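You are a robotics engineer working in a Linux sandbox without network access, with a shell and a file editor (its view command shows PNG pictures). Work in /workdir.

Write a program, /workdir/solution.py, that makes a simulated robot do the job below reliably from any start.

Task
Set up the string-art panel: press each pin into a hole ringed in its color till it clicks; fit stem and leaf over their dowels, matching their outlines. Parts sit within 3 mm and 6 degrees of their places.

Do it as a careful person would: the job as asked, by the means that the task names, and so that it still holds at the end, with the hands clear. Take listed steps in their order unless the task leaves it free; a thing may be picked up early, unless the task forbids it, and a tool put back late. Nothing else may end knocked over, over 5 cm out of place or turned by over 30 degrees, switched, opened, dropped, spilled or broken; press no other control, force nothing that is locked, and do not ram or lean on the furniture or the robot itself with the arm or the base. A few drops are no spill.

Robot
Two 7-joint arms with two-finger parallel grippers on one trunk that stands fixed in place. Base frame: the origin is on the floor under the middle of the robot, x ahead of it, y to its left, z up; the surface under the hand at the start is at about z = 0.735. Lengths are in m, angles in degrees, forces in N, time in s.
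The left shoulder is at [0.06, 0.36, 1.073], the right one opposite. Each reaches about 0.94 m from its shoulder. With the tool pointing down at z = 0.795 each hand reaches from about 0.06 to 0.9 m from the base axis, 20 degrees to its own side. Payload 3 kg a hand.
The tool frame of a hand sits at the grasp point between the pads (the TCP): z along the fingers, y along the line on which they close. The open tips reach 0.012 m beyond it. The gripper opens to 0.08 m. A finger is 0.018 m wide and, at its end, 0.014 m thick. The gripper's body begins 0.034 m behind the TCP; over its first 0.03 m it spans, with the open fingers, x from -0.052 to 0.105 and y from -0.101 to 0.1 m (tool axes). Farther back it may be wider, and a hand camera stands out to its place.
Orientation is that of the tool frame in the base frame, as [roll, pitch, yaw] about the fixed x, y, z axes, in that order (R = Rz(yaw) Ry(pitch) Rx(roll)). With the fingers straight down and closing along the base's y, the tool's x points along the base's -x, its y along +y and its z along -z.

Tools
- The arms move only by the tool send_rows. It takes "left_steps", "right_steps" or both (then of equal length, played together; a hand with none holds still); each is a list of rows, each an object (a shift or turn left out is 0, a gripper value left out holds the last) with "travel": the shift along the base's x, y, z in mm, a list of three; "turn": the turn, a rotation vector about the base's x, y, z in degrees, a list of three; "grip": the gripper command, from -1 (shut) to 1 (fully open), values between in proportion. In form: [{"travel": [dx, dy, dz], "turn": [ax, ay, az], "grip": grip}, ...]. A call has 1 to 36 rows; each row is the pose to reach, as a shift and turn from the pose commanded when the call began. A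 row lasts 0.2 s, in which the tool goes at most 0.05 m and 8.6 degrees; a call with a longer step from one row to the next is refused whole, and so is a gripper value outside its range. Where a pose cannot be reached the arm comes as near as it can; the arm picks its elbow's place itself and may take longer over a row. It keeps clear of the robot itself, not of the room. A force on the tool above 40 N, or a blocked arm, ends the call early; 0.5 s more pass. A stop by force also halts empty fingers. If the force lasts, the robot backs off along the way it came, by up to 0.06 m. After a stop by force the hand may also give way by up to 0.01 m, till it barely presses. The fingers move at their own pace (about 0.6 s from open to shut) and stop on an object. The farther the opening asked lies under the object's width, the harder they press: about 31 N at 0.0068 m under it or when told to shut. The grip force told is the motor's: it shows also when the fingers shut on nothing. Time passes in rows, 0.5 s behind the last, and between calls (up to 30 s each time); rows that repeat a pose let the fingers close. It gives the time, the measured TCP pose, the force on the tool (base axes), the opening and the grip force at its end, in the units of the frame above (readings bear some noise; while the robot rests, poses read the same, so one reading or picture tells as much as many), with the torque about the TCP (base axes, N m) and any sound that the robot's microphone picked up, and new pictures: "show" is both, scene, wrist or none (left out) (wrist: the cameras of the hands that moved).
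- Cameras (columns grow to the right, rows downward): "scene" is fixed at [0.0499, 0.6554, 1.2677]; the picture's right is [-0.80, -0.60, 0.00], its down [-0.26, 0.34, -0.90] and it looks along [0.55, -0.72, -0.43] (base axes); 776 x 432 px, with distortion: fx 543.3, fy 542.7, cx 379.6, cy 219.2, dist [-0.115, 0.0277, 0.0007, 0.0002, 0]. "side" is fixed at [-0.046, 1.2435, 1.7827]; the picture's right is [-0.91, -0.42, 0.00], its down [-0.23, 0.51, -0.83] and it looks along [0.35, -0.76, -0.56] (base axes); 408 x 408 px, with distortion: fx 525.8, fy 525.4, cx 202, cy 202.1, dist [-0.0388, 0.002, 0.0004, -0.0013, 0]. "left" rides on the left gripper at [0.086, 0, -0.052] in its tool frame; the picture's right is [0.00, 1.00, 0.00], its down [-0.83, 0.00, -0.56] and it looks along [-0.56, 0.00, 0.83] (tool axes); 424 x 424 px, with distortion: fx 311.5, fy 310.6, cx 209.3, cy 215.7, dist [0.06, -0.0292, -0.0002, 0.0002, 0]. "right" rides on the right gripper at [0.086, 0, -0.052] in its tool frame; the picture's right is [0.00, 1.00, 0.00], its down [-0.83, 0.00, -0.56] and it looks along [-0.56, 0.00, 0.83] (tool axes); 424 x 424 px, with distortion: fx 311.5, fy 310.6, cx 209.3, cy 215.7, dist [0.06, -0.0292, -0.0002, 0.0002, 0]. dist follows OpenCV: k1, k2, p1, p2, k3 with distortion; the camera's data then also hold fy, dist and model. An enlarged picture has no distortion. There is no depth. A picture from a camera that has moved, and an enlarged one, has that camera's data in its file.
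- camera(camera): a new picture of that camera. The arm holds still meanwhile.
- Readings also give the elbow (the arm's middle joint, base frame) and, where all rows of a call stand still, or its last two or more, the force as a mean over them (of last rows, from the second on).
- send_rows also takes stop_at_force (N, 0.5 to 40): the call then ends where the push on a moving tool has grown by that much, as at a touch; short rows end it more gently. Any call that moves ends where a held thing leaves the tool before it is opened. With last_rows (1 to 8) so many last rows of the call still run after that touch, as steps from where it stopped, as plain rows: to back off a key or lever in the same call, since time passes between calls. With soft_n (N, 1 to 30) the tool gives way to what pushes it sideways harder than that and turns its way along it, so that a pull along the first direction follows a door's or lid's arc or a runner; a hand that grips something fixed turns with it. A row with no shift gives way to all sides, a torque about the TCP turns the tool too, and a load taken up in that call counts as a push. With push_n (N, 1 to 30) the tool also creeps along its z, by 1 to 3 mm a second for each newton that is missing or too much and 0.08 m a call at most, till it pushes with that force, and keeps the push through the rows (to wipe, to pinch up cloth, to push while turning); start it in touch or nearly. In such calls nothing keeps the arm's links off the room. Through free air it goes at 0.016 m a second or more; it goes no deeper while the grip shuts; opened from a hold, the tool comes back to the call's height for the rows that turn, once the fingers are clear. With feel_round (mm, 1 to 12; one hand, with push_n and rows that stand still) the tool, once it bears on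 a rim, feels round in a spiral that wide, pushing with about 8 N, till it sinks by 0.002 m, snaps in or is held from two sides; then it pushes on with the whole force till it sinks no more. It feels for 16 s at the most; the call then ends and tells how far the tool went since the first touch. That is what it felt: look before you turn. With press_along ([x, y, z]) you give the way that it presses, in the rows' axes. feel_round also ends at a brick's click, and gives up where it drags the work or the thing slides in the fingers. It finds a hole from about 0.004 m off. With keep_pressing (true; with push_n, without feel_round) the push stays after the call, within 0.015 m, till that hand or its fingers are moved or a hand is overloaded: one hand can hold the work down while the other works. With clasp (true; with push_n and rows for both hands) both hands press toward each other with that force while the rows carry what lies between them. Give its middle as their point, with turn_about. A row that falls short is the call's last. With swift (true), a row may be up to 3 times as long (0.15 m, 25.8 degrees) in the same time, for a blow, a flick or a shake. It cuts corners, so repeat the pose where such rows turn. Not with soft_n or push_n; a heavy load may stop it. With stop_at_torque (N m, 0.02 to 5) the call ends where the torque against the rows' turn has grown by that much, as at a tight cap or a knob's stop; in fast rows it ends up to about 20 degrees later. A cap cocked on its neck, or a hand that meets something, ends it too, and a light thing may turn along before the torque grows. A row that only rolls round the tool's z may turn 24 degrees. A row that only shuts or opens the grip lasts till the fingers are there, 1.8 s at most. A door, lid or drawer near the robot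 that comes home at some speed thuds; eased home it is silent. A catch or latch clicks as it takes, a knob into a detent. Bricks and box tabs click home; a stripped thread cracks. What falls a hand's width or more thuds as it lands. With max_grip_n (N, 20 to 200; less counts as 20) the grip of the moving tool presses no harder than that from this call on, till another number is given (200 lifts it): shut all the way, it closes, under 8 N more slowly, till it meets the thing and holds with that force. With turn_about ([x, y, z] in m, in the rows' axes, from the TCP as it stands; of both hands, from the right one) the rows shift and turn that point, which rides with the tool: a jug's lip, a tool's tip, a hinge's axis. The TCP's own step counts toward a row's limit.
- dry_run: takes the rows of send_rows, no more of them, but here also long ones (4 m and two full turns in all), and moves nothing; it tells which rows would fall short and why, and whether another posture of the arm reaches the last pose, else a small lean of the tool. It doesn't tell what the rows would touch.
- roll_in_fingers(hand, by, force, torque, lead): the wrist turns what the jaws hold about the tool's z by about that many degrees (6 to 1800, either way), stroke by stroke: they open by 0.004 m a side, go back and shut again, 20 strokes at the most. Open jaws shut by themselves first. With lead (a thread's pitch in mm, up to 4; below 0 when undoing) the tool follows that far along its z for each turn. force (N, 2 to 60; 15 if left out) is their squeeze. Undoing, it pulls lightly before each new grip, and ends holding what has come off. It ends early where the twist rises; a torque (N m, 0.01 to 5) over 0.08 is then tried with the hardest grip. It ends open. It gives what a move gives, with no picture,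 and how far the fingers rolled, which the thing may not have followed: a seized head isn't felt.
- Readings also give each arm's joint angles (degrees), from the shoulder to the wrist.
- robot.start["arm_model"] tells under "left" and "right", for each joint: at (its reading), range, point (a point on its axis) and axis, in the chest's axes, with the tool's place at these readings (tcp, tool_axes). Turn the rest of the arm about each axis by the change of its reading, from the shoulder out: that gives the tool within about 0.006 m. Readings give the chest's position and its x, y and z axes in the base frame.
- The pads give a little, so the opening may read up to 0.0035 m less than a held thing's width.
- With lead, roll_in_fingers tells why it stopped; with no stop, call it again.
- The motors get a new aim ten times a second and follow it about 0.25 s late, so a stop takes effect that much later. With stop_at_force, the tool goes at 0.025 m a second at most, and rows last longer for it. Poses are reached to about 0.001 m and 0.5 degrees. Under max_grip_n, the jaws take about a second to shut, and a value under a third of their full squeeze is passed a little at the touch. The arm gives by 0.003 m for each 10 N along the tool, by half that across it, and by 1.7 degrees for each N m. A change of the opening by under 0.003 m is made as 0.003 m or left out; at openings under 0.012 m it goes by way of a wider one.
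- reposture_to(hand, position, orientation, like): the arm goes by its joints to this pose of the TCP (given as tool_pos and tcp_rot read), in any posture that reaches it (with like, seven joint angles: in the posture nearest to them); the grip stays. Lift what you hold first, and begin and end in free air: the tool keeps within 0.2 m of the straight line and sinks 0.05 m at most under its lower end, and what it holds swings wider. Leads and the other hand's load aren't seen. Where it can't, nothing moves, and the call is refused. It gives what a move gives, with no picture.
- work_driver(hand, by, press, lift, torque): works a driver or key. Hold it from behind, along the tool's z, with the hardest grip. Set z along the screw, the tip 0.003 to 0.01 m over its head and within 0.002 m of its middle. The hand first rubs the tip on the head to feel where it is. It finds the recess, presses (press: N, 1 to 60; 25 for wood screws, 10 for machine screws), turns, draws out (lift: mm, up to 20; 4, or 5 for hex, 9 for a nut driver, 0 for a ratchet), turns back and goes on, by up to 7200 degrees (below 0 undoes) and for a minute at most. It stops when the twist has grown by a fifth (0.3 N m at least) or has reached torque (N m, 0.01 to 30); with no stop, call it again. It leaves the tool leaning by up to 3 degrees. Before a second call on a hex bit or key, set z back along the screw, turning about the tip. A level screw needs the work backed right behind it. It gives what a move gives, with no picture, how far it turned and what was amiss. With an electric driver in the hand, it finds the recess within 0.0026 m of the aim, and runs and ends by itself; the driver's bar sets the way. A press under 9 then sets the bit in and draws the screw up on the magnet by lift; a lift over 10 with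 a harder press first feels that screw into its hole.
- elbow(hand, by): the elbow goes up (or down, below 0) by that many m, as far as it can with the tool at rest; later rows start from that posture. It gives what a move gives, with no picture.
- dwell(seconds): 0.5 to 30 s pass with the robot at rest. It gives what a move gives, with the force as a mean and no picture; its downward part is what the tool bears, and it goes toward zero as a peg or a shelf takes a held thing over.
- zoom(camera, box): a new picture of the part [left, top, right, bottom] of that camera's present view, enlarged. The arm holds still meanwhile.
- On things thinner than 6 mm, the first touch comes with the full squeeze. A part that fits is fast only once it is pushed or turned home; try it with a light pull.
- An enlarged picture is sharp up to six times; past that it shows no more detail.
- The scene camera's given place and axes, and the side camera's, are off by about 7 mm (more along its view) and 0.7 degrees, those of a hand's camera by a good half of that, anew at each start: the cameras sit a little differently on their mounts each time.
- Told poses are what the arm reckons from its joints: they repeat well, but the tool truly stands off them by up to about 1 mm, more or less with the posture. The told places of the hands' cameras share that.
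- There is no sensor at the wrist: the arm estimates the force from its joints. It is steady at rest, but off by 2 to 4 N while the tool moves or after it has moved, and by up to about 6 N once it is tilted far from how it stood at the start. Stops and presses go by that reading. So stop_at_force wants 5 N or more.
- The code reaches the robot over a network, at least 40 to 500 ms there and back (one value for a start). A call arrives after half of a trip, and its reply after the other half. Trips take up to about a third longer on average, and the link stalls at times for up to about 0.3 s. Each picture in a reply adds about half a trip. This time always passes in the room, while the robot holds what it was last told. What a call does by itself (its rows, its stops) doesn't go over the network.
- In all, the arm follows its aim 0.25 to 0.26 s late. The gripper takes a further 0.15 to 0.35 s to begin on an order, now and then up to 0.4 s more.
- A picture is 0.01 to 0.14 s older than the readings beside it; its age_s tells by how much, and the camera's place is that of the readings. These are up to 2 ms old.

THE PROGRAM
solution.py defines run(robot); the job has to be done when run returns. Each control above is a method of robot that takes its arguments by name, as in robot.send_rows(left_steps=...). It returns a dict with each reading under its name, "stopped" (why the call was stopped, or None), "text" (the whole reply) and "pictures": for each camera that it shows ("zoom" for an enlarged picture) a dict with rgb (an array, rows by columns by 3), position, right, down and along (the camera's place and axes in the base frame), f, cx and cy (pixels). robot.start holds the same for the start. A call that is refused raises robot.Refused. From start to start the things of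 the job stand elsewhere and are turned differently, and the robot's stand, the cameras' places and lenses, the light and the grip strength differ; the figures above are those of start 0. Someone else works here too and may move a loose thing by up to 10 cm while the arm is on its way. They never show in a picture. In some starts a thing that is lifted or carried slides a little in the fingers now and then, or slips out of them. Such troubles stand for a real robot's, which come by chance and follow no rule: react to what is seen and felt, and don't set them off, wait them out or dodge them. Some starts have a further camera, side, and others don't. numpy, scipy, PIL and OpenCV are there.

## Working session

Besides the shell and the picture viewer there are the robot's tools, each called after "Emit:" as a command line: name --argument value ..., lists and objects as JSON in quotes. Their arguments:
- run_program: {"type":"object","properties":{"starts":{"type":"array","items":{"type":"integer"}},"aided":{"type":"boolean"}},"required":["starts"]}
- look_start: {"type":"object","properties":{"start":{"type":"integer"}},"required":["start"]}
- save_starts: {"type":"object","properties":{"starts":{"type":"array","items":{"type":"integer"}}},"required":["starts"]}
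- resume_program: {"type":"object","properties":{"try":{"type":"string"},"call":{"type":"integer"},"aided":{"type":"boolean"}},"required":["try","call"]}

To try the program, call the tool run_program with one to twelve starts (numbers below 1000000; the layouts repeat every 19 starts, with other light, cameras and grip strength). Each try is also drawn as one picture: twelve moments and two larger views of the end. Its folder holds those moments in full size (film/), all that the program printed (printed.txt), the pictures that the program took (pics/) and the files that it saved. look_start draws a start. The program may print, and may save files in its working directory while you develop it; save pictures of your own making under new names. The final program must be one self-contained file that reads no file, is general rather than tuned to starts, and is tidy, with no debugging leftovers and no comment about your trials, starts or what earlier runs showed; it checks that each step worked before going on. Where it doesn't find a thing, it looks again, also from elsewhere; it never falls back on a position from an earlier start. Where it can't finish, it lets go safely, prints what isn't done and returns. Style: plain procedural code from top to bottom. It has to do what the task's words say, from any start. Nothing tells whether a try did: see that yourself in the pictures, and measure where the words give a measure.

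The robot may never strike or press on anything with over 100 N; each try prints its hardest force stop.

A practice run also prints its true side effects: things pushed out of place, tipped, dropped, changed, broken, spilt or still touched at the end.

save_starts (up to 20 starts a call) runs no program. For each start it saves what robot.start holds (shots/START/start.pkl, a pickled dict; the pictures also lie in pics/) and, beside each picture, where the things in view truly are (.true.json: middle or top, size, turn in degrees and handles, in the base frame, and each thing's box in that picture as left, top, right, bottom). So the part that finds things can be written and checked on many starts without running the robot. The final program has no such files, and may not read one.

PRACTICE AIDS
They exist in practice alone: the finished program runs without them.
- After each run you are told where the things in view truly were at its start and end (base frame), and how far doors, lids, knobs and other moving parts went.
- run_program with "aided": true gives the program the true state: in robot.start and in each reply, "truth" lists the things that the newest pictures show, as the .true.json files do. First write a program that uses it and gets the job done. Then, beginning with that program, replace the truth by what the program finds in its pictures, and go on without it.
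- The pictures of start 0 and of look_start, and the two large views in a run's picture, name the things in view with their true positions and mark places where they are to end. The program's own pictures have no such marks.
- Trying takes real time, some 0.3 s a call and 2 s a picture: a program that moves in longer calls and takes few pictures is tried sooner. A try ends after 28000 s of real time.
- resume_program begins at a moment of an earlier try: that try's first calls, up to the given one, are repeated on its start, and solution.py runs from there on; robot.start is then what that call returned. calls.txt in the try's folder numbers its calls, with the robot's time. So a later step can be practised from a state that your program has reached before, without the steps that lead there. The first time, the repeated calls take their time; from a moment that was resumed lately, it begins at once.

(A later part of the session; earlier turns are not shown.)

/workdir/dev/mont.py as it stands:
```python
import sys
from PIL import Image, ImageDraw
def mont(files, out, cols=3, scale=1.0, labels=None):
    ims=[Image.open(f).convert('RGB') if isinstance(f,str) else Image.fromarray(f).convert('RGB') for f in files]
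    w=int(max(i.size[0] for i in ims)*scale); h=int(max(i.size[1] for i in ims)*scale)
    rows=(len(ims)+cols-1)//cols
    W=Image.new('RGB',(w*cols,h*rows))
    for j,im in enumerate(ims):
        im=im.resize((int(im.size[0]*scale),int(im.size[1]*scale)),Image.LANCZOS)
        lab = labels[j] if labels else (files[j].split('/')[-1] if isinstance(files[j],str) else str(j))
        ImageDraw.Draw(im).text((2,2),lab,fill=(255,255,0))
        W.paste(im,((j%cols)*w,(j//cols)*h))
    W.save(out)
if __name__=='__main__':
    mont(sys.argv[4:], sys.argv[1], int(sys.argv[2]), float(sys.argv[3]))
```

```bash
cd /workdir && cat src/i_place.py; cat dev/spy.py dev/build.sh dev/ed.py dev/n.sh dev/ev.sh dev/show.py
```

```text
# ---------------------------------------------------------------- placing

def over_the_panel(robot, hand):
    """Look where the panel lies now."""
    for height, yaw in ((0.29, 60), (0.38, 20), (0.42, -40)):
        hover(robot, hand, world["panel"][:3], height, -yaw * SIDE[hand])
        if track_panel(look(robot, hand)):
            return
    raise Setback("the panel is not to be seen")


def tool_for(held, seat, near_yaw):
    """Tool position and angles that bring a held part to its seat. A pin may be turned any way about its axis."""
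    axes = seat["axes"] @ held["axes"].T
    if held["kind"] in PIN_COLOURS:
        lean = np.cross(held["axes"][:, 2], UP)
        axes = hand_axes(near_yaw) @ Rotation.from_rotvec(unit(lean) * np.arcsin(np.linalg.norm(lean))).as_matrix()
    angles = hand_angles(axes, near_yaw)
    if abs(angles[1]) > 25 or abs(angles[2]) > 7:
        raise Setback(f"the {held['kind']} part has turned in the fingers")
    return seat["at"] - axes @ held["at"], angles


def height_over(hand, position):
    return tool_pose(hand)[0][2] - position[2]


def lower_in(robot, hand, home, angles, depth):
    """Lower a part that hangs over its seat by depth, feeling for the way if need be. Tells whether it went in."""
    move(robot, hand, home, angles, stride=2 * MM, stop_at_force=7)
    if height_over(hand, home) > depth - 3 * MM:
        send(robot, hand, [{"travel": [0, 0, 0]}] * 4, push_n=9, feel_round=2.5, press_along=[0, 0, -1])
        world["aim"][hand] = tool_pose(hand)
    return height_over(hand, home) < depth - 3 * MM


def clicked():
    return any("snap" in sound or "click" in sound for sound in world["sounds"])


def press_pin(robot, hand, seat, yaw):
    """Let go of a pin that stands in its hole and press on its head till it clicks. Tells whether it is home."""
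    home = seat["at"] + UP * (FINGER_TIP - PIN_TOP)
    set_opening(robot, hand, 21 * MM)
    go(robot, hand, tool_pose(hand)[0] * [1, 1, 0] + UP * (home[2] + 11 * MM))
    set_opening(robot, hand, 0)
    for overshoot in (3, 5.5, 7.5, 12):
        stopped = move(robot, hand, home - UP * overshoot * MM, [yaw, 0, 0], stride=2.5 * MM)
        seated = clicked() or height_over(hand, home) < 1.2 * MM
        if seated or stopped:
            break
    go(robot, hand, home + UP * 0.02, stride=10 * MM)
    return seated


def insert_pin(robot, hand, held):
    """Press the pin in a hand into an empty hole that is ringed in its colour."""
    depth = PIN_TIP - PIN_COLLAR
    for attempt in range(4):
        over_the_panel(robot, hand)
        holes = placed(HOLES, world["panel"])
        options = [(hole, workable(hand, holes[hole] + UP * 0.02, [-yaw * SIDE[hand], 0, 0]))
                   for yaw in (50, 0) for hole, colour in world["ring_colours"].items()
                   if colour == held["kind"] and hole not in world["filled"]]
        options = [option for option in options if option[1] is not None]
        if not options:
            raise Setback(f"the {hand} hand reaches no empty {held['kind']} hole")
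        hole, (yaw, _, _) = options[attempt % len(options)]
        home, angles = tool_for(held, standing_pin(held["kind"], holes[hole]), yaw)
        travel(robot, hand, home + UP * (depth + 0.024), angles)
        ring = find_ring(look(robot, hand, holes[hole], 0.02), holes[hole], 5 * MM)
        held = in_hand(robot, hand, held)
        if ring is None or ring["colour"] != held["kind"]:
            continue
        seat = standing_pin(held["kind"], ring["at"])
        home, angles = tool_for(held, seat, yaw)
        go(robot, hand, home + UP * (depth + 3 * MM), angles)
        world["sounds"].clear()
        if lower_in(robot, hand, home + UP * 3 * MM, angles, depth - 3 * MM):
            world["carried"] = None
            if not press_pin(robot, hand, seat, yaw):
                raise Setback(f"the {held['kind']} pin did not click")
            fit_part([look(robot, hand, seat["at"], 0.025)], seat, [0.3, 0.3, 3, 1, 1, 1])
            world["filled"].add(hole)
            return
    raise Setback(f"the {held['kind']} pin won't go in")


def fit_cutout(robot, hand, held):
    """Fit the cutout in a hand over its two dowels."""
    kind = held["kind"]
    for _ in range(4):
        over_the_panel(robot, hand)
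        dowels = placed(DOWELS[kind], world["panel"])
        home, angles = tool_for(held, cutout_seat(dowels, kind), -70 * SIDE[hand])
        travel(robot, hand, home + UP * 0.055 - hand_axes(*angles)[:, 0] * 0.012, angles)
        view = look(robot, hand, dowels.mean(0), 0.03)
        held = in_hand(robot, hand, held)
        dowels = [dowel for dowel in (find_dowel(view, guess) for guess in dowels) if dowel is not None]
        if len(dowels) < 2 or abs(np.linalg.norm(dowels[1] - dowels[0]) - 2 * HOLE_OFFSET[kind]) > MM:
            continue
        seat = cutout_seat(dowels, kind)
        home, angles = tool_for(held, seat, angles[0])
        go(robot, hand, home + UP * (DOWEL_HEIGHT + 14 * MM), angles)
        go(robot, hand, home + UP * (DOWEL_HEIGHT + 3 * MM), angles)
        if lower_in(robot, hand, home, angles, DOWEL_HEIGHT):
            here = tool_pose(hand)[0] * [1, 1, 0] + UP * home[2]
            for overshoot in (2, 5, 8):
                if move(robot, hand, here - UP * overshoot * MM, stride=2 * MM) or height_over(hand, home) < MM:
                    break
            move(robot, hand, here, stride=3 * MM)
            set_opening(robot, hand, opening(hand) + 8 * MM)
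            world["carried"] = None
            go(robot, hand, here + UP * 0.045)
            fit_part([look(robot, hand, seat["at"], 0.035)], seat, [0.5, 0.5, 3, 3, 3, 3])
            world["fitted"].add(kind)
            return
    raise Setback(f"the {kind} won't go over its dowels")


# ---------------------------------------------------------------- the job

def handle(robot, part, hand):
    """Take one part and bring it to its place, or to where it can be taken better."""
    part["tries"] += 1
    inspect(robot, hand, part)
    grip = best_grip(part)
    if grip is None:
        raise Setback(f"neither hand can get at the {part['kind']} part")
    hand = grip["hand"]
    held = pick(robot, part, grip)
    if not grip["direct"]:
        put_down(robot, hand)
    elif part["kind"] in OUTLINES:
        fit_cutout(robot, hand, held)
    elif is_upright(part):
        insert_pin(robot, hand, held)
    else:
        insert_pin(robot, hand, regrasp(robot, held))


def recover(robot):
    """Get both hands empty and clear of things."""
    if tool_angles("left")[1] < -45 and tool_pose("left")[0][1] < REST["left"][0][1] - 0.01:
        set_opening(robot, "left" if holds("right") else "right", 24 * MM)
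        go(robot, "left", REST["left"][0], VISE)
    for hand in SIDE:
        rise(robot, hand, TRAVEL_HEIGHT)
    for hand in SIDE:
        if holds(hand) and world["carried"]:
            put_down(robot, hand)


def place_all(robot, kinds):
    """Bring all parts of some kinds to their places, as far as that can be done."""
    searches = 0
    for _ in range(12 + 4 * len(wanted())):
        if not set(kinds) & set(wanted()):
            return
        part, hand = next_part(kinds)
        try:
            if part is not None:
                handle(robot, part, hand)
            elif searches < 3:
                views = survey(robot, 0.02 * searches)
                searches += 1
                track_panel(*views)
                take_stock(views)
            else:
                return
        except Setback as setback:
            print("Setback:", setback)
            recover(robot)


def run(robot):
    begin(robot)
    get_ready(robot)
    for kinds in (PIN_COLOURS, ["stem"], ["leaf"]):
        place_all(robot, kinds)
    for hand in SIDE:
        make_way(robot, hand)
    print("Not done:", wanted())
# ---- development wrapper (never part of the final program)
import pickle, time, traceback
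DEVLOG = []
def note(*a):
    with open('notes.txt','a') as f: _print(*a, file=f)
class Spy:
    def __init__(s, robot): s.robot=robot; s.start=robot.start; s.Refused=robot.Refused; s.n=0
    def __getattr__(s, name):
        def call(**kw):
            r=getattr(s.robot,name)(**kw); s.n+=1
            who='/'.join(f.name for f in traceback.extract_stack()[:-1] if f.name in globals() and f.name not in ('send','run','dev_run','move','go'))
            if name=='send_rows':
                for h in ('left','right'):
                    if h+'_steps' in kw:
                        extra={k:v for k,v in r.items() if not k.startswith(('left','right','chest')) and k not in ('text','clock','pictures','truth') and v is not None}
                        note(s.n,r['clock'],who,h[0].upper(),len(kw[h+'_steps']),r[h+'_tool_pos'],hand_angles(turn('xyz',r[h+'_tcp_rot']),0).round(1).tolist(),'F',r[h+'_wrist_force'],'w',r[h+'_width'],r[h+'_gripper_force'],'q',[round(q) for q in r[h+'_joint angles']],extra or '')
            elif name=='zoom':
                DEVLOG.append(dict(n=s.n,who=who,hand=kw['camera'],pic=r['pictures']['zoom'],truth=r.get('truth'),bare=np.packbits(world['bare']) if 'pick' in who else None,world=pickle.dumps({k:(v if k!='reply' else {a:b for a,b in v.items() if a!='pictures'}) for k,v in world.items() if k not in ('bare','sounds')})))
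                note(s.n,who,'zoom',kw['camera'],kw['box'])
            else: note(s.n,r['clock'],who,name,kw.get('hand'),r.get('stopped'),r.get(kw.get('hand','')+'_joint angles'))
            return r
        return call
_fit_part=fit_part
def fit_part(views,guess,spread,reach=2*MM):
    p=_fit_part(views,guess,spread,reach)
    if DEVLOG: DEVLOG[-1].setdefault('fits',[]).append((guess,spread,p))
    if not {'survey','take_stock','in_hand'}&{f.name for f in traceback.extract_stack()}: show_fit('fit',p,guess)
    return p
def show_fit(w,p,guess): note('  ',w,p['kind'],(p['at']*1000).round(1).tolist(),'ax',p['axes'][:,0 if p['kind'] in OUTLINES else 2].round(3).tolist(),'d',((p['at']-guess['at'])*1000).round(1).tolist(),'m %.2f'%p['match'],'s %.2f'%p.get('score',0))
_in_hand=in_hand
def in_hand(robot,hand,guess):
    p=_in_hand(robot,hand,guess); show_fit('held',p,guess); return p
_print=print
def print(*a):
    note('!!!',*a); _print(*a)
dev_run=run
def run(robot):
    t=time.time()
    try: dev_run(Spy(robot))
    finally:
        pickle.dump(DEVLOG,open('log.pkl','wb')); note('real time',time.time()-t)
#!/bin/bash
# build.sh [dev|final] [extra files]
cd /workdir; mode=$1; shift
cat src/*.py "$@" > solution.py
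[ "$mode" = dev ] && cat dev/spy.py >> solution.py
python3 -c "import ast;ast.parse(open('solution.py').read())"
import re,glob
def _find(pattern):
    hits=[p for p in sorted(glob.glob('/workdir/src/*.py')) if pattern in open(p).read()]
    assert len(hits)==1,(pattern,hits); return hits[0]
def sub(old,new):
    p=_find(old); s=open(p).read(); assert s.count(old)==1,old; open(p,'w').write(s.replace(old,new))
def fn(name,new):
    "replace a whole top-level function"
    p=_find(f'def {name}('); s=open(p).read(); a=s.index(f'def {name}('); m=re.search(r'\n\n\n|\n\Z',s[a:]); b=a+m.end()
    tail='\n\n\n' if m.group()!='\n' else '\n'
    open(p,'w').write(s[:a]+(new.strip('\n')+tail if new.strip() else '')+s[b:])
#!/bin/bash
# n.sh run from to [width] : compact notes between line numbers (Q=1 keeps joints)
q='s/ q \[[-0-9, ]*\]//'; [ -n "$Q" ] && q='s/ F \[[-0-9., ]*\] w [0-9.]* [0-9.]*//'
sed -n "$2,$3p" /workdir/runs/$1/notes.txt | sed "s/place_all\///; s/handle\///; s/'hardest press of base, trunk or arm so far': '[0-9]* N',\? \?//; s/'stops so far': [0-9]*//; $q; s/{}//; s/stopped in row/row/; s/the force on the tool changed by as much as was asked/force/; s/; the commanded pose.*//; s/, / /g; s/insert_pin/ins/; s/set_opening/grip/; s/'stopped': //; s/{\?'[0-9]* the hardest at [0-9]* N'}\?//" | cut -c1-${4:-170}
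#!/bin/bash
# ev.sh run [from to]: events of a run
grep -n "!!!\|thud\|left the tool\|blocked\|its limit\|real time" /workdir/runs/$1/notes.txt | sed "s/place_all\///; s/handle\///; s/'hardest press of base, trunk or arm so far': '[0-9]* N',\? \?//; s/'stops so far': [0-9]*//; s/ F \[.* q \[[-0-9, ]*\]//; s/{}//; s/stopped in row/row/; s/; the commanded pose.*//; s/'stopped': //; s/Setback: //" | cut -c1-170 | sed -n "${2:-1},${3:-200}p"
# show.py run pattern|n,n,n [cols scale max]
from off import *
L=runlog(sys.argv[1]); pat=sys.argv[2]
E=[e for e in L if (str(e['n']) in pat.split(',') if pat[0].isdigit() else pat in e['who'])]
cols,scale,mx=(int(sys.argv[3]),float(sys.argv[4]),int(sys.argv[5])) if len(sys.argv)>3 else (4,1,8)
ims=[]
for e in E[:mx]:
    v=restore(e); f=e.get('fits',[])
    if f and np.linalg.norm(f[0][2]['at'])<0.2: v=in_tool(v)
    ims.append(overlay(v,[x[2] for x in sorted(f,key=lambda x:-x[2]['match'])[:1]]))
mont(ims,'/tmp/a.png',cols,scale,[str(e['n']) for e in E])
```

```bash
cd /workdir && cat dev/off.py dev/st.py; for r in 19 20; do echo == $r; dev/ev.sh 011_start$r 1 40; done
```

```text
# offline harness: loads src parts into one namespace + survey logs
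import glob, pickle, time, os, sys
for _f in sorted(glob.glob('/workdir/src/*.py')): exec(compile(open(_f).read(), _f, 'exec'))
from mont import mont
np.set_printoptions(precision=4, suppress=True, linewidth=200)
def load(p): return {e['name']:e for e in pickle.load(open(p,'rb'))}
def survey_log(s): return load(f'/workdir/runs/00{4 if s<10 else 5}_start{s}/log.pkl')
def truth(L):
    d={}
    for e in L.values():
        for t in e['reply'].get('truth',[]): d[(t['name'],tuple(t['centre']))]=t
    return list(d.values())
def reset(L):
    world.clear(); world.update(height_error={'left':0,'right':0}, table=0.735, mount_error={h:np.zeros(6) for h in ('left','right')}, mount={})
    for h in ('left','right'):
        e=L[f'cal_{h}_0']; t=np.array(e['read'][h+'_tool_pos']); R=turn('xyz',e['read'][h+'_tcp_rot'])
        v=make_view(h,e['pic'],0.08); world['mount'][h]=(R.T@(v['eye']-t), R.T@v['axes'])
def V(L,name):
    h=name.split('_')[1]; return make_view(h,L[name]['pic'],L[name]['read'][h+'_width'])
def SV(L,suffix=('',)): return [V(L,f'sv_{h}_{k}{x}') for h in ('left','right') for k in range(4) for x in suffix]
def setup(s):
    L=survey_log(s); reset(L); c=pickle.load(open(f'/workdir/dev/cal{s}.pkl','rb'))
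    world['mount_error']=c['err']; world['panel']=c['pose']; return L
def runlog(r): return pickle.load(open(f'/workdir/runs/{r}/log.pkl','rb'))
def restore(e):
    world.clear(); world['height_error']={'left':0,'right':0}; world.update(pickle.loads(e['world'])); return make_view(e['hand'],e['pic'],opening(e['hand']))
def overlay(v,parts,k=1):
    im=cv2.resize(v['rgb'].astype(np.uint8),None,fx=k,fy=k,interpolation=cv2.INTER_CUBIC)
    for p,c in zip(parts,[(0,255,0),(255,0,255),(0,255,255)]*50):
        for u in project(v,contour(p,v['eye'])[0]): cv2.circle(im,tuple(np.round((u+.5)*k-.5).astype(int).tolist()),0 if k<2 else 1,c,-1)
    return im
# slips and presses of runs
import re,sys,ast
for run in sys.argv[1:]:
    print('==',run); w={'L':0,'R':0}; g={'L':0,'R':0}; t0={}; grips=0; held=0; presses=[]; cur=[]
    for i,l in enumerate(open(f'/workdir/runs/{run}/notes.txt'),1):
        m=re.match(r'(\d+) ([\d.]+) (\S+) ([LR]) \d+ (\[.*?\]) (\[.*?\]) F (\[.*?\]) w (\S+) (\S+)',l)
        if not m: continue
        n,t,who,h,p,a,F,ww,gg=m.groups(); t=float(t); ww=float(ww); gg=float(gg); who=who.replace('place_all/','').replace('handle/','')
        was=w[h]>0.002 and g[h]>8; now=ww>0.002 and gg>8
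        if now and not was: t0[h]=(t,who,int(n)); grips+=1
        if was and not now:
            held+=t-t0[h][0]
            if ww<0.002: print(' slip line',i,'t',t,who,h,p,'after %.1fs'%(t-t0[h][0]),int(n)-t0[h][2],'calls from',t0[h][1],'thud' in l)
        w[h],g[h]=ww,gg
        if who.endswith('press_pin') or who.endswith('lower_in'):
            cur.append('%d%s'%(ast.literal_eval(F)[2],'*' if 'snap' in l else ''))
        elif 'press_pin' not in who and cur: presses.append(' '.join(cur)); cur=[]
    print(' grips',grips,'held %.0fs'%held,'presses',presses)
== 19
236:213 399.1 insert_pin/travel R 2 [0.5927, -0.0663, 0.8069] [49.8, -0.3, 0.2] {'row 2 (right hand): the held thing left the tool
237:!!! the right hand fell short (row 2 (right hand): the held thing left the tool
326:!!! the orange pin did not click
340:!!! no white part lies near [0.61 0.06]
450:!!! the right hand fell short (None)
493:424 805.9 insert_pin R 2 [0.5924, -0.1109, 0.7992] [49.9, -0.4, 0.2] {'row 2 (right hand): the force on the tool passed its limit at 40 N (the readings are from after
494:!!! the right hand fell short (row 2 (right hand): the force on the tool passed its limit at 40 N (the readings are from after the stop)
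501:431 820.0 inspect/hover/make_way/park/travel R 13 [0.4698, -0.4062, 1.034] [79.3, 1.0, -0.2] {'row 13 (right hand): the arm was blocked (forearm on something outside)
502:!!! the right hand fell short (row 13 (right hand): the arm was blocked (forearm on something outside)
569:!!! no white part lies near [ 0.34 -0.3 ]
584:!!! no white part lies near [0.57 0.06]
595:!!! no white part lies near [0.56 0.06]
600:!!! no white part lies near [0.56 0.21]
606:!!! the left hand fell short (None)
618:!!! the fingers met something beside the orange part (row 2 (right hand): the force on the tool changed by as much as was asked
629:!!! the fingers met something beside the orange part (row 2 (right hand): the force on the tool changed by as much as was asked
637:!!! the left hand fell short (None)
641:!!! the left hand fell short (None)
653:!!! the fingers met something beside the orange part (row 2 (right hand): the force on the tool changed by as much as was asked
661:!!! the left hand fell short (None)
671:!!! no white part lies near [0.65 0.13]
677:!!! no white part lies near [0.58 0.21]
687:!!! the fingers met something beside the orange part (row 2 (right hand): the force on the tool changed by as much as was asked
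718:!!! no white part lies near [0.56 0.06]
728:!!! no white part lies near [0.57 0.06]
741:!!! no white part lies near [ 0.34 -0.3 ]
747:!!! no white part lies near [ 0.21 -0.19]
757:!!! no white part lies near [0.6  0.06]
763:!!! the left hand fell short (None)
767:!!! the left hand fell short (None)
780:616 1193.8 pick R 3 [0.4795, 0.1438, 0.7674] [144.6, -0.1, -0.1] {'row 2 (right hand): the force on the tool passed its limit at 40 N (the readings are from after the
781:!!! the fingers met something beside the orange part (row 2 (right hand): the force on the tool passed its limit at 40 N (the readings are from after the stop)
792:!!! the orange part has gone from under the hand
800:!!! the left hand fell short (None)
811:!!! the orange part has gone from under the hand
819:!!! the left hand fell short (None)
823:!!! the left hand fell short (None)
827:!!! the left hand fell short (None)
840:!!! the fingers met something beside the orange part (row 2 (right hand): the force on the tool changed by as much as was asked
848:!!! the left hand fell short (None)
== 20
82:78 166.4 insert_pin/press_pin R 3 [0.4469, -0.1385, 0.7896] [50.0, 0.1, -0.0] {'row 3 (right hand): the force on the tool passed its limit at 42 N (the readings are fr
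84:!!! the white pin did not click
199:!!! the orange pin did not click
212:190 388.3 regrasp/travel R 10 [0.4999, -0.0512, 0.9242] [89.9, -5.5, -0.3] {'row 10 (right hand): the held thing left the tool
213:!!! the right hand fell short (row 10 (right hand): the held thing left the tool
245:218 449.3 insert_pin R 2 [0.4502, -0.1378, 0.7993] [49.9, 0.1, -0.0] {'row 2 (right hand): the force on the tool passed its limit at 52 N (the readings are from after
246:!!! the right hand fell short (row 2 (right hand): the force on the tool passed its limit at 52 N (the readings are from after the stop)
292:256 522.4 insert_pin R 2 [0.4514, -0.1358, 0.7964] [50.1, -0.7, 0.3] {'row 2 (right hand): the force on the tool passed its limit at 42 N (the readings are from after
293:!!! the right hand fell short (row 2 (right hand): the force on the tool passed its limit at 42 N (the readings are from after the stop)
383:337 701.3 insert_pin/press_pin R 2 [0.5245, -0.0177, 0.7856] [50.1, 0.0, 0.3] {'row 2 (right hand): the force on the tool passed its limit at 60 N (the readings are f
420:367 759.9 insert_pin R 2 [0.4526, -0.1349, 0.7991] [50.1, 0.3, -0.1] {'row 2 (right hand): the force on the tool passed its limit at 45 N (the readings are from after
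421:!!! the right hand fell short (row 2 (right hand): the force on the tool passed its limit at 45 N (the readings are from after the stop)
458:!!! no white part lies near [ 0.46 -0.25]
464:!!! no white part lies near [0.52 0.21]
507:!!! the left hand fell short (None)
511:!!! the left hand fell short (None)
539:!!! the left hand fell short (None)
543:!!! the left hand fell short (None)
559:!!! no white part lies near [ 0.46 -0.25]
587:!!! no white part lies near [ 0.21 -0.19]
599:!!! no white part lies near [0.52 0.2 ]
605:!!! the left hand fell short (None)
620:!!! no white part lies near [0.52 0.22]
626:!!! the left hand fell short (None)
633:!!! no orange part lies near [0.46 0.12]
637:!!! no orange part lies near [0.48 0.19]
643:!!! the left hand fell short (None)
647:!!! the left hand fell short (None)
709:576 1237.9 insert_pin R 2 [0.4552, -0.1321, 0.7994] [50.0, -0.1, 0.4] {'row 2 (right hand): the force on the tool passed its limit at 63 N (the readings are from afte
710:!!! the right hand fell short (row 2 (right hand): the force on the tool passed its limit at 63 N (the readings are from after the stop)
752:612 1307.6 insert_pin R 2 [0.4557, -0.1337, 0.7989] [50.0, -0.3, 0.4] {'row 2 (right hand): the force on the tool passed its limit at 53 N (the readings are from afte
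753:!!! the right hand fell short (row 2 (right hand): the force on the tool passed its limit at 53 N (the readings are from after the stop)
791:646 1376.6 insert_pin R 2 [0.456, -0.1321, 0.7993] [50.0, -0.7, 1.0] {'row 2 (right hand): the force on the tool passed its limit at 60 N (the readings are from after
792:!!! the right hand fell short (row 2 (right hand): the force on the tool passed its limit at 60 N (the readings are from after the stop)
835:682 1446.3 insert_pin R 2 [0.4564, -0.1332, 0.7985] [50.0, -0.7, 0.4] {'row 2 (right hand): the force on the tool passed its limit at 43 N (the readings are from afte
836:!!! the right hand fell short (row 2 (right hand): the force on the tool passed its limit at 43 N (the readings are from after the stop)
852:!!! no white part lies near [0.52 0.21]
889:722 1524.8 insert_pin R 2 [0.456, -0.1322, 0.7965] [50.1, -0.1, 0.7] {'row 2 (right hand): the force on the tool passed its limit at 43 N (the readings are from after
890:!!! the right hand fell short (row 2 (right hand): the force on the tool passed its limit at 43 N (the readings are from after the stop)
932:757 1592.9 insert_pin R 2 [0.4549, -0.1344, 0.7992] [49.9, -0.3, 0.7] {'row 2 (right hand): the force on the tool passed its limit at 48 N (the readings are from afte
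```

View /workdir/start0/pics/000_scene.png

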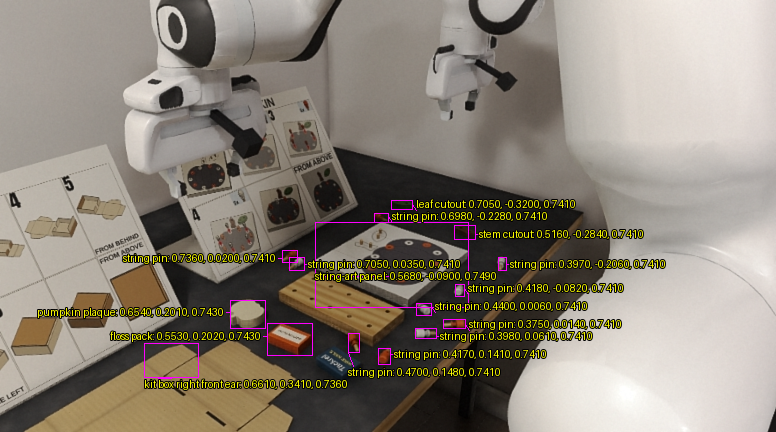

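```bash
cd /workdir && dev/n.sh 011_start20 64 86 220; echo; dev/n.sh 011_start20 186 200 220; echo; dev/n.sh 011_start20 372 386 220; python3 dev/st.py 011_start19 011_start20 011_start26 011_start29 010_start13
```

```text
61 136.7 regrasp/grip R 2 [0.4996 -0.0453 0.9278] [89.9 -4.8 0.1] F [-2.5 -0.3 0.7] w 0.013 37.8 
62 138.4 regrasp/grip L 2 [0.5002 -0.0401 0.8995] [-90.1 -90.2 0.1] F [-3.2 1.0 0.8] w 0.0236 0.0 
63 141.5 regrasp L 11 [0.4597 0.4 0.9809] [-90.0 -90.0 0.0] F [-3.7 1.4 0.4] w 0.0236 0.1 
64 144.3 ins/over_the_panel/hover/travel R 9 [0.5379 -0.0316 0.9599] [60.0 24.1 -0.0] F [0.6 -0.8 -0.8] w 0.013 37.9 
65 ins/over_the_panel/look zoom right [0 0 424 424]
66 147.6 ins/travel R 8 [0.4463 -0.1405 0.8249] [49.9 0.3 -0.1] F [-0.7 -1.9 1.0] w 0.013 38.4 
67 148.9 ins/travel R 2 [0.4458 -0.1405 0.8077] [50.0 0.4 -0.2] F [0.6 -0.5 1.7] w 0.013 38.1 
68 ins/look zoom right [169 197 261 289]
69 ins/in_hand/in_hand/look zoom right [139 245 293 399]
   held white [0.4 -0.3 4.3] ax [-0.006 0.007 1.0] d [0.6 -0.5 -0.1] m 0.80 s 0.00
70 152.7 ins R 2 [0.4456 -0.1391 0.7861] [50.0 0.3 0.6] F [0.2 1.0 0.2] w 0.013 38.1 
71 155.1 ins/lower_in R 8 [0.4463 -0.1386 0.7794] [50.0 0.2 0.6] F [0.5 0.5 2.7] w 0.013 37.7 {"row 7 (right hand): force
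72 156.7 ins/press_pin/grip R 2 [0.4452 -0.1397 0.7795] [50.0 0.3 0.5] F [1.1 1.2 2.0] w 0.0211 0.0 
73 158.0 ins/press_pin R 2 [0.4443 -0.1402 0.7955] [50.0 0.2 0.5] F [0.6 -0.9 0.3] w 0.0211 0.0 
74 159.8 ins/press_pin/grip R 2 [0.4443 -0.1401 0.7954] [50.0 0.3 0.5] F [0.6 -0.9 0.3] w 0.0 29.6 
75 162.2 ins/press_pin R 7 [0.4469 -0.1387 0.79] [50.0 0.0 -0.0] F [-2.4 -2.2 20.4] w 0.0 29.1 
76 163.5 ins/press_pin R 2 [0.4468 -0.1388 0.7897] [50.0 0.0 -0.0] F [-4.6 -3.4 25.0] w 0.0 29.5 
77 164.9 ins/press_pin R 2 [0.4468 -0.1389 0.7896] [50.0 0.0 -0.0] F [-5.8 -4.2 30.6] w 0.0 29.6 
78 166.4 ins/press_pin R 3 [0.4469 -0.1385 0.7896] [50.0 0.1 -0.0] F [-0.3 -0.7 0.5] w 0.0 0.1 {'row 3 (right hand): the force on the tool passed its limit at 42 N (the readings are from after the stop)
79 167.9 ins/press_pin R 3 [0.4457 -0.1395 0.8048] [49.9 -0.0 -0.0] F [0.1 -0.3 -0.6] w 0.0 0.2 
!!! Setback: the white pin did not click
80 169.2 recover/rise R 2 [0.4462 -0.1403 0.8236] [49.9 -0.0 -0.0] F [0.8 0.6 -0.7] w 0.0 0.1 
81 174.2 inspect/hover/travel R 12 [0.5025 0.1494 0.9154] [39.9 23.9 0.2] F [1.5 0.4 1.9] w 0.0 0.1 

168 ins/look zoom right [172 196 264 288]
169 ins/in_hand/in_hand/look zoom right [139 245 295 401]
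   held orange [-0.5 -0.3 4.5] ax [0.003 0.013 1.0] d [-0.5 -0.6 0.6] m 0.83 s 0.00
170 348.0 ins R 2 [0.5334 -0.1056 0.7862] [49.9 0.0 0.8] F [0.8 -0.4 1.5] w 0.013 37.8 
171 350.4 ins/lower_in R 8 [0.5338 -0.1053 0.7788] [49.9 0.1 0.8] F [0.0 -0.1 2.1] w 0.013 38.3 {"row 7 (right hand): force
172 352.2 ins/press_pin/grip R 2 [0.5333 -0.1061 0.7791] [49.9 0.0 0.8] F [0.2 1.0 2.3] w 0.0211 0.1 
173 353.6 ins/press_pin R 2 [0.5331 -0.1065 0.7963] [49.9 0.0 0.8] F [-0.1 0.1 0.5] w 0.0211 0.0 
174 355.4 ins/press_pin/grip R 2 [0.5331 -0.1064 0.7962] [49.9 0.1 0.8] F [-0.3 0.1 0.5] w 0.0 29.3 
175 357.7 ins/press_pin R 7 [0.5354 -0.1044 0.7903] [49.9 -0.8 -0.1] F [-2.3 -0.9 17.5] w 0.0 30.0 
176 359.1 ins/press_pin R 2 [0.5355 -0.1044 0.7902] [49.9 -0.8 -0.1] F [-3.6 -1.5 21.9] w 0.0 29.7 
177 360.5 ins/press_pin R 2 [0.5356 -0.1044 0.7901] [49.9 -0.8 -0.1] F [-5.6 -2.4 27.0] w 0.0 29.8 
178 362.1 ins/press_pin R 3 [0.5356 -0.1044 0.79] [49.8 -0.9 -0.1] F [-9.0 -4.4 36.4] w 0.0 29.1 
179 364.0 ins/press_pin R 5 [0.5333 -0.1061 0.8052] [49.9 -0.5 -0.2] F [1.0 1.6 -1.4] w 0.0 29.2 
!!! Setback: the orange pin did not click
180 365.4 recover/rise R 2 [0.5332 -0.107 0.8244] [49.9 -0.5 -0.2] F [1.9 1.3 -0.2] w 0.0 29.4 

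327 684.2 ins/travel R 2 [0.5224 -0.019 0.8073] [50.1 0.4 1.2] F [2.6 0.3 1.0] w 0.013 37.9 
328 ins/look zoom right [171 197 263 289]
329 ins/in_hand/in_hand/look zoom right [139 245 293 399]
   held orange [-0.1 -0.3 4.3] ax [-0.012 0.015 1.0] d [0.0 -0.2 -0.1] m 0.83 s 0.00
330 688.3 ins R 2 [0.5226 -0.0189 0.786] [50.1 0.8 0.9] F [0.4 0.2 0.2] w 0.013 37.8 
331 691.0 ins/lower_in R 8 [0.5236 -0.018 0.7765] [50.1 0.8 0.9] F [1.3 2.4 0.8] w 0.013 37.5 {"row 8 (right hand): force
332 692.5 ins/press_pin/grip R 2 [0.5235 -0.018 0.7765] [50.1 0.8 0.9] F [1.1 2.1 0.8] w 0.0211 0.1 
333 693.9 ins/press_pin R 2 [0.5235 -0.0181 0.7966] [50.1 0.8 0.9] F [1.5 1.2 1.2] w 0.0211 0.1 
334 695.8 ins/press_pin/grip R 2 [0.5236 -0.0182 0.7964] [50.1 0.8 0.9] F [1.6 1.2 1.2] w 0.0 29.9 
335 698.1 ins/press_pin R 7 [0.5251 -0.017 0.79] [50.1 -0.3 0.2] F [-1.0 -0.2 16.1] w 0.0 30.0 
336 699.5 ins/press_pin R 2 [0.5251 -0.0174 0.7898] [50.1 -0.3 0.2] F [-2.7 -1.8 22.3] w 0.0 29.5 
337 701.3 ins/press_pin R 2 [0.5245 -0.0177 0.7856] [50.1 0.0 0.3] F [0.2 -0.4 1.6] w 0.0 0.1 {'row 2 (right hand): the force on the tool passed its limit at 60 N (the readings are from after the stop)
338 702.8 ins/press_pin R 3 [0.5239 -0.0183 0.8059] [50.1 -0.1 0.3] F [1.5 0.8 -1.0] w 0.0 0.0 
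339 ins/look zoom right [152 202 280 330]
   fit orange [523.4 -18.4 767.3] ax [0.0 -0.008 -1.0] d [-0.0 0.1 -0.2] m 0.82 s 0.00
== 011_start19
 slip line 236 t 399.1 insert_pin/travel R [0.5927, -0.0663, 0.8069] after 10.8s 6 calls from regrasp/set_opening False
 slip line 1115 t 1711.9 recover/put_down/travel R [0.4718, -0.2409, 0.7886] after 48.8s 30 calls from pick/set_opening False
 grips 38 held 797s presses ['-3 -1 11 10* -2', '6 0 11* -1', '7 -2 11* -1', '-1 0 13 19 22 26* -1', '0 9 0 -1 1 -1', '3 0 17 21 25 34 0', '0 0 12 15* -1', '2 1 9* 0', '0 7', '1 8', '1 8', '2 9', '1 1']
== 011_start20
 slip line 212 t 388.3 regrasp/travel R [0.4999, -0.0512, 0.9242] after 5.2s 2 calls from pick/set_opening True
 grips 75 held 1337s presses ['2 0 20 25 30 0 0', '6 0 18 18* 0', '0 0 18 19* 0', '2 0 17 21 27 36 -1', '0 9 -1 -1 9 0', '0 1 16 22 1* -1', '-1 6 0 -1 18 23 27 36 -2', '2', '0 9']
== 011_start26
 grips 38 held 693s presses ['-2 0 15 20 16* 0', '1 9 0 0 20 27 30 1 0', '1 0 7* -1', '6 1 1 0 0', '5 0 8* -1', '-1 -1 13 17* 0', '1 0 10 12* 0', '0 7 0 0 18 25 30 2 -2', '0 0 10 11* -1', '1 0 13 13* -1', '0', '0']
== 011_start29
 slip line 51 t 88.2 regrasp/travel R [0.6384, -0.0504, 0.9252] after 4.5s 2 calls from pick/set_opening True
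 slip line 257 t 379.7 insert_pin/over_the_panel/hover/travel R [0.672, -0.0742, 0.9421] after 8.6s 4 calls from regrasp/set_opening True
 slip line 529 t 751.9 recover/put_down R [0.5146, -0.0387, 0.7598] after 28.3s 21 calls from regrasp/set_opening False
 slip line 560 t 778.8 put_down/travel R [0.7137, -0.1023, 0.8262] after 3.3s 2 calls from pick/set_opening False
 grips 59 held 890s presses ['1 0 14 18 20 29 0', '0 2 1 14 18 22 29 0', '1 0 12 15 18 28 0', '0 0 15 18 22 29 0', '0 0 16 20 23 35 -1']
== 010_start13
 grips 39 held 627s presses []
```

```bash
cd /workdir && for r in 26 29; do echo == $r; dev/ev.sh 011_start$r | grep -v "no white part\|no orange part\|left hand fell short (None)\|fell short (row" | cut -c1-150 | head -32; done
```

```text
== 26
96:!!! the white part has gone from under the hand
139:124 261.4 insert_pin/press_pin R 3 [0.4734, -0.1511, 0.7914] [50.1, 0.1, 0.3] {'row 3 (right hand): the force on the tool passed its limit at 42 N
141:!!! the white pin did not click
297:255 516.3 pick/make_way/park/travel R 10 [0.4402, -0.3222, 0.9803] [63.5, 10.3, -0.1] {'row 7 (right hand): the arm was blocked (forearm on someth
466:400 808.2 insert_pin/press_pin R 3 [0.4009, -0.0379, 0.7909] [49.7, 0.2, 0.2] {'row 3 (right hand): the force on the tool passed its limit at 43 N
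468:!!! the orange pin did not click
829:!!! the right hand can't get a view of [ 0.24 -0.5   0.74]
830:!!! the right hand can't get a view of [ 0.24 -0.5   0.74]
831:!!! the right hand can't get a view of [ 0.24 -0.5   0.74]
832:!!! the right hand can't get a view of [ 0.24 -0.5   0.74]
958:!!! the leaf won't go over its dowels
998:780 1564.1 make_way/park/travel R 20 [0.4724, -0.3956, 1.0278] [71.9, 0.3, -0.2] {'row 20 (right hand): the arm was blocked (forearm on something 
999:real time 1142.8081381320953
== 29
51:49 88.2 regrasp/travel R 10 [0.6384, -0.0504, 0.9252] [89.8, -4.8, 0.1] {'row 10 (right hand): the held thing left the tool
100:!!! the orange pin did not click
135:120 203.3 insert_pin R 2 [0.6442, -0.2144, 0.7996] [50.2, -0.4, 0.4] {'row 2 (right hand): the force on the tool passed its limit at 47 N (the rea
181:158 260.5 insert_pin R 2 [0.6454, -0.2162, 0.7993] [50.1, -0.8, 0.4] {'row 2 (right hand): the force on the tool passed its limit at 52 N (the rea
231:!!! the white pin did not click
257:224 379.7 insert_pin/over_the_panel/hover/travel R 8 [0.672, -0.0742, 0.9421] [73.4, 12.9, -0.1] {'row 4 (right hand): the held thing left the too
290:252 429.3 insert_pin R 2 [0.6734, -0.2023, 0.7991] [50.2, -0.5, -0.3] {'row 2 (right hand): the force on the tool passed its limit at 46 N (the re
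349:!!! the white pin did not click
410:356 604.0 insert_pin R 2 [0.6396, -0.2171, 0.7995] [50.1, -0.1, 0.2] {'row 2 (right hand): the force on the tool passed its limit at 52 N (the rea
449:390 658.4 insert_pin R 2 [0.6415, -0.2164, 0.7996] [49.9, -0.8, 0.1] {'row 2 (right hand): the force on the tool passed its limit at 52 N (the rea
524:446 745.3 insert_pin R 2 [0.6983, -0.1184, 0.7992] [50.2, -1.6, 0.4] {'row 2 (right hand): the force on the tool passed its limit at 42 N (the rea
529:450 751.9 recover/put_down R 3 [0.5146, -0.0387, 0.7598] [50.1, 44.9, -0.1] {'row 2 (right hand): the held thing left the tool
560:466 778.8 put_down/travel R 14 [0.7137, -0.1023, 0.8262] [-32.9, -12.0, -0.3] {'row 5 (right hand): the held thing left the tool
602:499 829.2 insert_pin R 2 [0.6389, -0.2171, 0.7906] [50.4, -0.0, 0.6] {'row 2 (right hand): the force on the tool passed its limit at 69 N (the rea
667:!!! the orange pin did not click
700:582 954.4 insert_pin R 2 [0.6414, -0.2156, 0.7992] [50.1, -1.0, 0.7] {'row 2 (right hand): the force on the tool passed its limit at 41 N (the rea
719:!!! the fingers met something beside the white part (row 2 (right hand): the force on the tool changed by as much as was asked
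741:!!! the fingers met something beside the white part (row 2 (right hand): the force on the tool changed by as much as was asked
754:!!! the fingers met something beside the white part (row 2 (right hand): the force on the tool changed by as much as was asked
772:!!! the fingers met something beside the white part (row 2 (right hand): the force on the tool changed by as much as was asked
836:!!! the right hand fell short (None)
887:722 1173.5 insert_pin R 2 [0.6881, -0.1696, 0.786] [49.5, -0.1, 0.4] {'row 2 (right hand): the force on the tool passed its limit at 50 N (the rea
930:759 1229.5 insert_pin R 2 [0.6376, -0.2176, 0.7991] [49.5, -0.7, 1.2] {'row 2 (right hand): the force on the tool passed its limit at 47 N (the re
974:797 1286.4 insert_pin R 2 [0.6369, -0.216, 0.7922] [50.1, 1.2, 0.5] {'row 2 (right hand): the force on the tool passed its limit at 42 N (the read
1001:!!! the fingers met something beside the white part (row 2 (right hand): the force on the tool changed by as much as was asked
1011:!!! the orange part has gone from under the hand
1021:!!! the orange part has gone from under the hand
1037:836 1344.5 pick R 3 [0.6505, -0.0118, 0.7673] [100.5, -0.2, 0.4] {'row 2 (right hand): the force on the tool passed its limit at 40 N (the readin
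1038:!!! the fingers met something beside the white part (row 2 (right hand): the force on the tool passed its limit at 40 N (the readings are from af
1051:!!! the fingers met something beside the white part (row 2 (right hand): the force on the tool changed by as much as was asked
1061:!!! the orange part has gone from under the hand
1093:!!! the fingers met something beside the white part (row 2 (right hand): the force on the tool changed by as much as was asked
```

```bash
cd /workdir && grep -n "snap" runs/00[3678]*/notes.txt runs/009*/notes.txt | cut -c1-200 | head -30; grep -n "lower_in\|press" runs/006_start0/notes.txt | sed "s/'hardest press.*N',//" | cut -c1-210 | grep -v "travel\|regrasp\|pick\|survey\|calib" | head -24
```

```text
runs/003_start0/notes.txt:3:snap cal_right_0 (424, 424, 3) 317.2 209.3 215.4 rt 0.4
runs/003_start0/notes.txt:4:snap cal_right_0_t0 (424, 424, 3) 634.8 418.2 431.3 rt 0.4
runs/003_start0/notes.txt:5:snap cal_right_0_t1 (424, 424, 3) 634.8 -4.9 431.3 rt 0.3
runs/003_start0/notes.txt:6:snap cal_right_0_t2 (424, 424, 3) 633.6 417.8 7.5 rt 0.3
runs/003_start0/notes.txt:7:snap cal_right_0_t3 (424, 424, 3) 633.6 -4.5 7.5 rt 0.5
runs/003_start0/notes.txt:9:snap cal_right_1 (424, 424, 3) 317.2 209.3 215.4 rt 0.3
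runs/003_start0/notes.txt:10:snap cal_right_1_t0 (424, 424, 3) 634.8 418.2 431.3 rt 0.4
runs/003_start0/notes.txt:11:snap cal_right_1_t1 (424, 424, 3) 634.8 -4.9 431.3 rt 0.4
runs/003_start0/notes.txt:12:snap cal_right_1_t2 (424, 424, 3) 633.6 417.8 7.5 rt 0.4
runs/003_start0/notes.txt:13:snap cal_right_1_t3 (424, 424, 3) 633.6 -4.5 7.5 rt 0.3
runs/003_start0/notes.txt:15:snap cal_right_2 (424, 424, 3) 317.2 209.3 215.4 rt 0.3
runs/003_start0/notes.txt:16:snap cal_right_2_t0 (424, 424, 3) 634.8 418.2 431.3 rt 0.3
runs/003_start0/notes.txt:17:snap cal_right_2_t1 (424, 424, 3) 634.8 -4.9 431.3 rt 0.3
runs/003_start0/notes.txt:18:snap cal_right_2_t2 (424, 424, 3) 633.6 417.8 7.5 rt 0.3
runs/003_start0/notes.txt:19:snap cal_right_2_t3 (424, 424, 3) 633.6 -4.5 7.5 rt 0.3
runs/003_start0/notes.txt:21:snap cal_right_3 (424, 424, 3) 317.2 209.3 215.4 rt 0.5
runs/003_start0/notes.txt:22:snap cal_right_3_t0 (424, 424, 3) 634.8 418.2 431.3 rt 0.3
runs/003_start0/notes.txt:23:snap cal_right_3_t1 (424, 424, 3) 634.8 -4.9 431.3 rt 0.3
runs/003_start0/notes.txt:24:snap cal_right_3_t2 (424, 424, 3) 633.6 417.8 7.5 rt 0.3
runs/003_start0/notes.txt:25:snap cal_right_3_t3 (424, 424, 3) 633.6 -4.5 7.5 rt 0.3
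runs/003_start0/notes.txt:27:snap cal_right_4 (424, 424, 3) 317.2 209.3 215.4 rt 0.4
runs/003_start0/notes.txt:28:snap cal_right_4_t0 (424, 424, 3) 634.8 418.2 431.3 rt 0.3
runs/003_start0/notes.txt:29:snap cal_right_4_t1 (424, 424, 3) 634.8 -4.9 431.3 rt 0.3
runs/003_start0/notes.txt:30:snap cal_right_4_t2 (424, 424, 3) 633.6 417.8 7.5 rt 0.4
runs/003_start0/notes.txt:31:snap cal_right_4_t3 (424, 424, 3) 633.6 -4.5 7.5 rt 0.4
runs/003_start0/notes.txt:33:snap cal_right_5 (424, 424, 3) 317.2 209.3 215.4 rt 0.7
runs/003_start0/notes.txt:34:snap cal_right_5_t0 (424, 424, 3) 634.8 418.2 431.3 rt 0.3
runs/003_start0/notes.txt:35:snap cal_right_5_t1 (424, 424, 3) 634.8 -4.9 431.3 rt 0.3
runs/003_start0/notes.txt:36:snap cal_right_5_t2 (424, 424, 3) 633.6 417.8 7.5 rt 0.3
runs/003_start0/notes.txt:37:snap cal_right_5_t3 (424, 424, 3) 633.6 -4.5 7.5 rt 0.3
```

```bash
cd /workdir && for r in 006_start0 007_start0; do echo == $r; grep -n "insert_pin " runs/$r/notes.txt | sed "s/'hardest press.*N',//; s/place_all\///; s/handle\///; s/ q \[[-0-9, ]*\]//" | cut -c1-190 | head -14; done; python3 dev/st.py 007_start0 008_start13 008_start5 009_start13
```

```text
== 006_start0
== 007_start0
== 007_start0
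 grips 0 held 0s presses []
== 008_start13
 grips 0 held 0s presses []
== 008_start5
 grips 0 held 0s presses []
== 009_start13
 grips 0 held 0s presses []
```

```bash
cd /workdir && for r in 007_start0 008_start5; do echo == $r; grep -n -B5 -A1 "'snap'" runs/$r/notes.txt | sed "s/'hardest press.*N',//; s/place_all\///; s/handle\///; s/ q \[[-0-9, ]*\]//; s/'stops so far': [0-9]*//" | cut -c1-170 | head -24; done
```

```text
== 007_start0
== 008_start5
```

```bash
cd /workdir && grep -c "heard" runs/00[6-9]*/notes.txt runs/01*/notes.txt; grep -n "heard" runs/00[6-9]*/notes.txt | sed "s/'hardest press.*N',//; s/ q \[[-0-9, ]*\]//" | cut -c1-200 | head -8; sed -n 60,75p runs/007_start0/notes.txt | sed "s/'hardest press.*N',//; s/ q \[[-0-9, ]*\]//" | cut -c1-170
```

```text
runs/006_start0/notes.txt:1
runs/007_start0/notes.txt:0
runs/008_start13/notes.txt:0
runs/008_start5/notes.txt:0
runs/009_start13/notes.txt:0
runs/010_start13/notes.txt:8
runs/011_start19/notes.txt:7
runs/011_start20/notes.txt:6
runs/011_start26/notes.txt:8
runs/011_start29/notes.txt:6
runs/006_start0/notes.txt:61:50 69.5  R 2 [0.5732, -0.1517, 0.7744] [0.0, -3.9, -0.1] F [-2.6, -0.7, 8.8] w 0.013 31.0 {'heard': 'snap'}
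30 31.7  R 2 [0.511, -0.1948, 0.8503] [0.0, 0.0, -0.0] F [1.3, 0.0, 0.1] w 0.0799 0.0 
      d [0.0, 0.0, 0.0] err [0.7, 0.3, -0.0]
31 32.7  R 2 [0.5107, -0.195, 0.8457] [-0.1, 0.0, -0.0] F [1.0, 0.2, 0.6] w 0.0799 0.0 
      d [0.0, 0.0, -5.0] err [0.4, 0.1, 0.4]
32 33.7  R 2 [0.5111, -0.195, 0.842] [-0.1, 0.0, -0.0] F [1.1, -0.6, 1.1] w 0.0799 0.1 
      d [0.5, 0.5, -3.0] err [0.3, -0.4, -0.3]
33 34.7  R 2 [0.5108, -0.1951, 0.8395] [-0.1, 0.0, -0.0] F [1.4, -0.4, 1.7] w 0.0799 0.0 
      d [-0.5, -0.5, -3.0] err [0.5, -0.0, 0.2]
34 35.7  R 2 [0.5108, -0.1952, 0.8295] [0.0, 0.0, -0.0] F [1.6, 0.0, 0.8] w 0.0799 0.1 
      d [0.0, 0.0, -10.0] err [0.5, -0.1, 0.2]
35 37.2  R 4 [0.4503, -0.235, 0.8747] [0.0, -0.1, -0.0] F [0.7, 1.2, 1.0] w 0.0799 0.2 
      d [-60.0, -40.0, 46.0] err [0.0, 0.1, -0.6]
36 38.6  R 4 [0.45, -0.2348, 0.9355] [-0.1, -0.1, -0.0] F [0.1, 0.3, -0.1] w 0.0799 0.1 
      d [0.0, 0.0, 60.0] err [-0.3, 0.3, 0.2]
== x 0.5 roll -20
37 42.2  L 15 [0.5726, 0.1165, 0.9452] [-46.4, -46.5, 10.5] F [0.2, 1.3, -2.0] w 0.0799 0.0 
```

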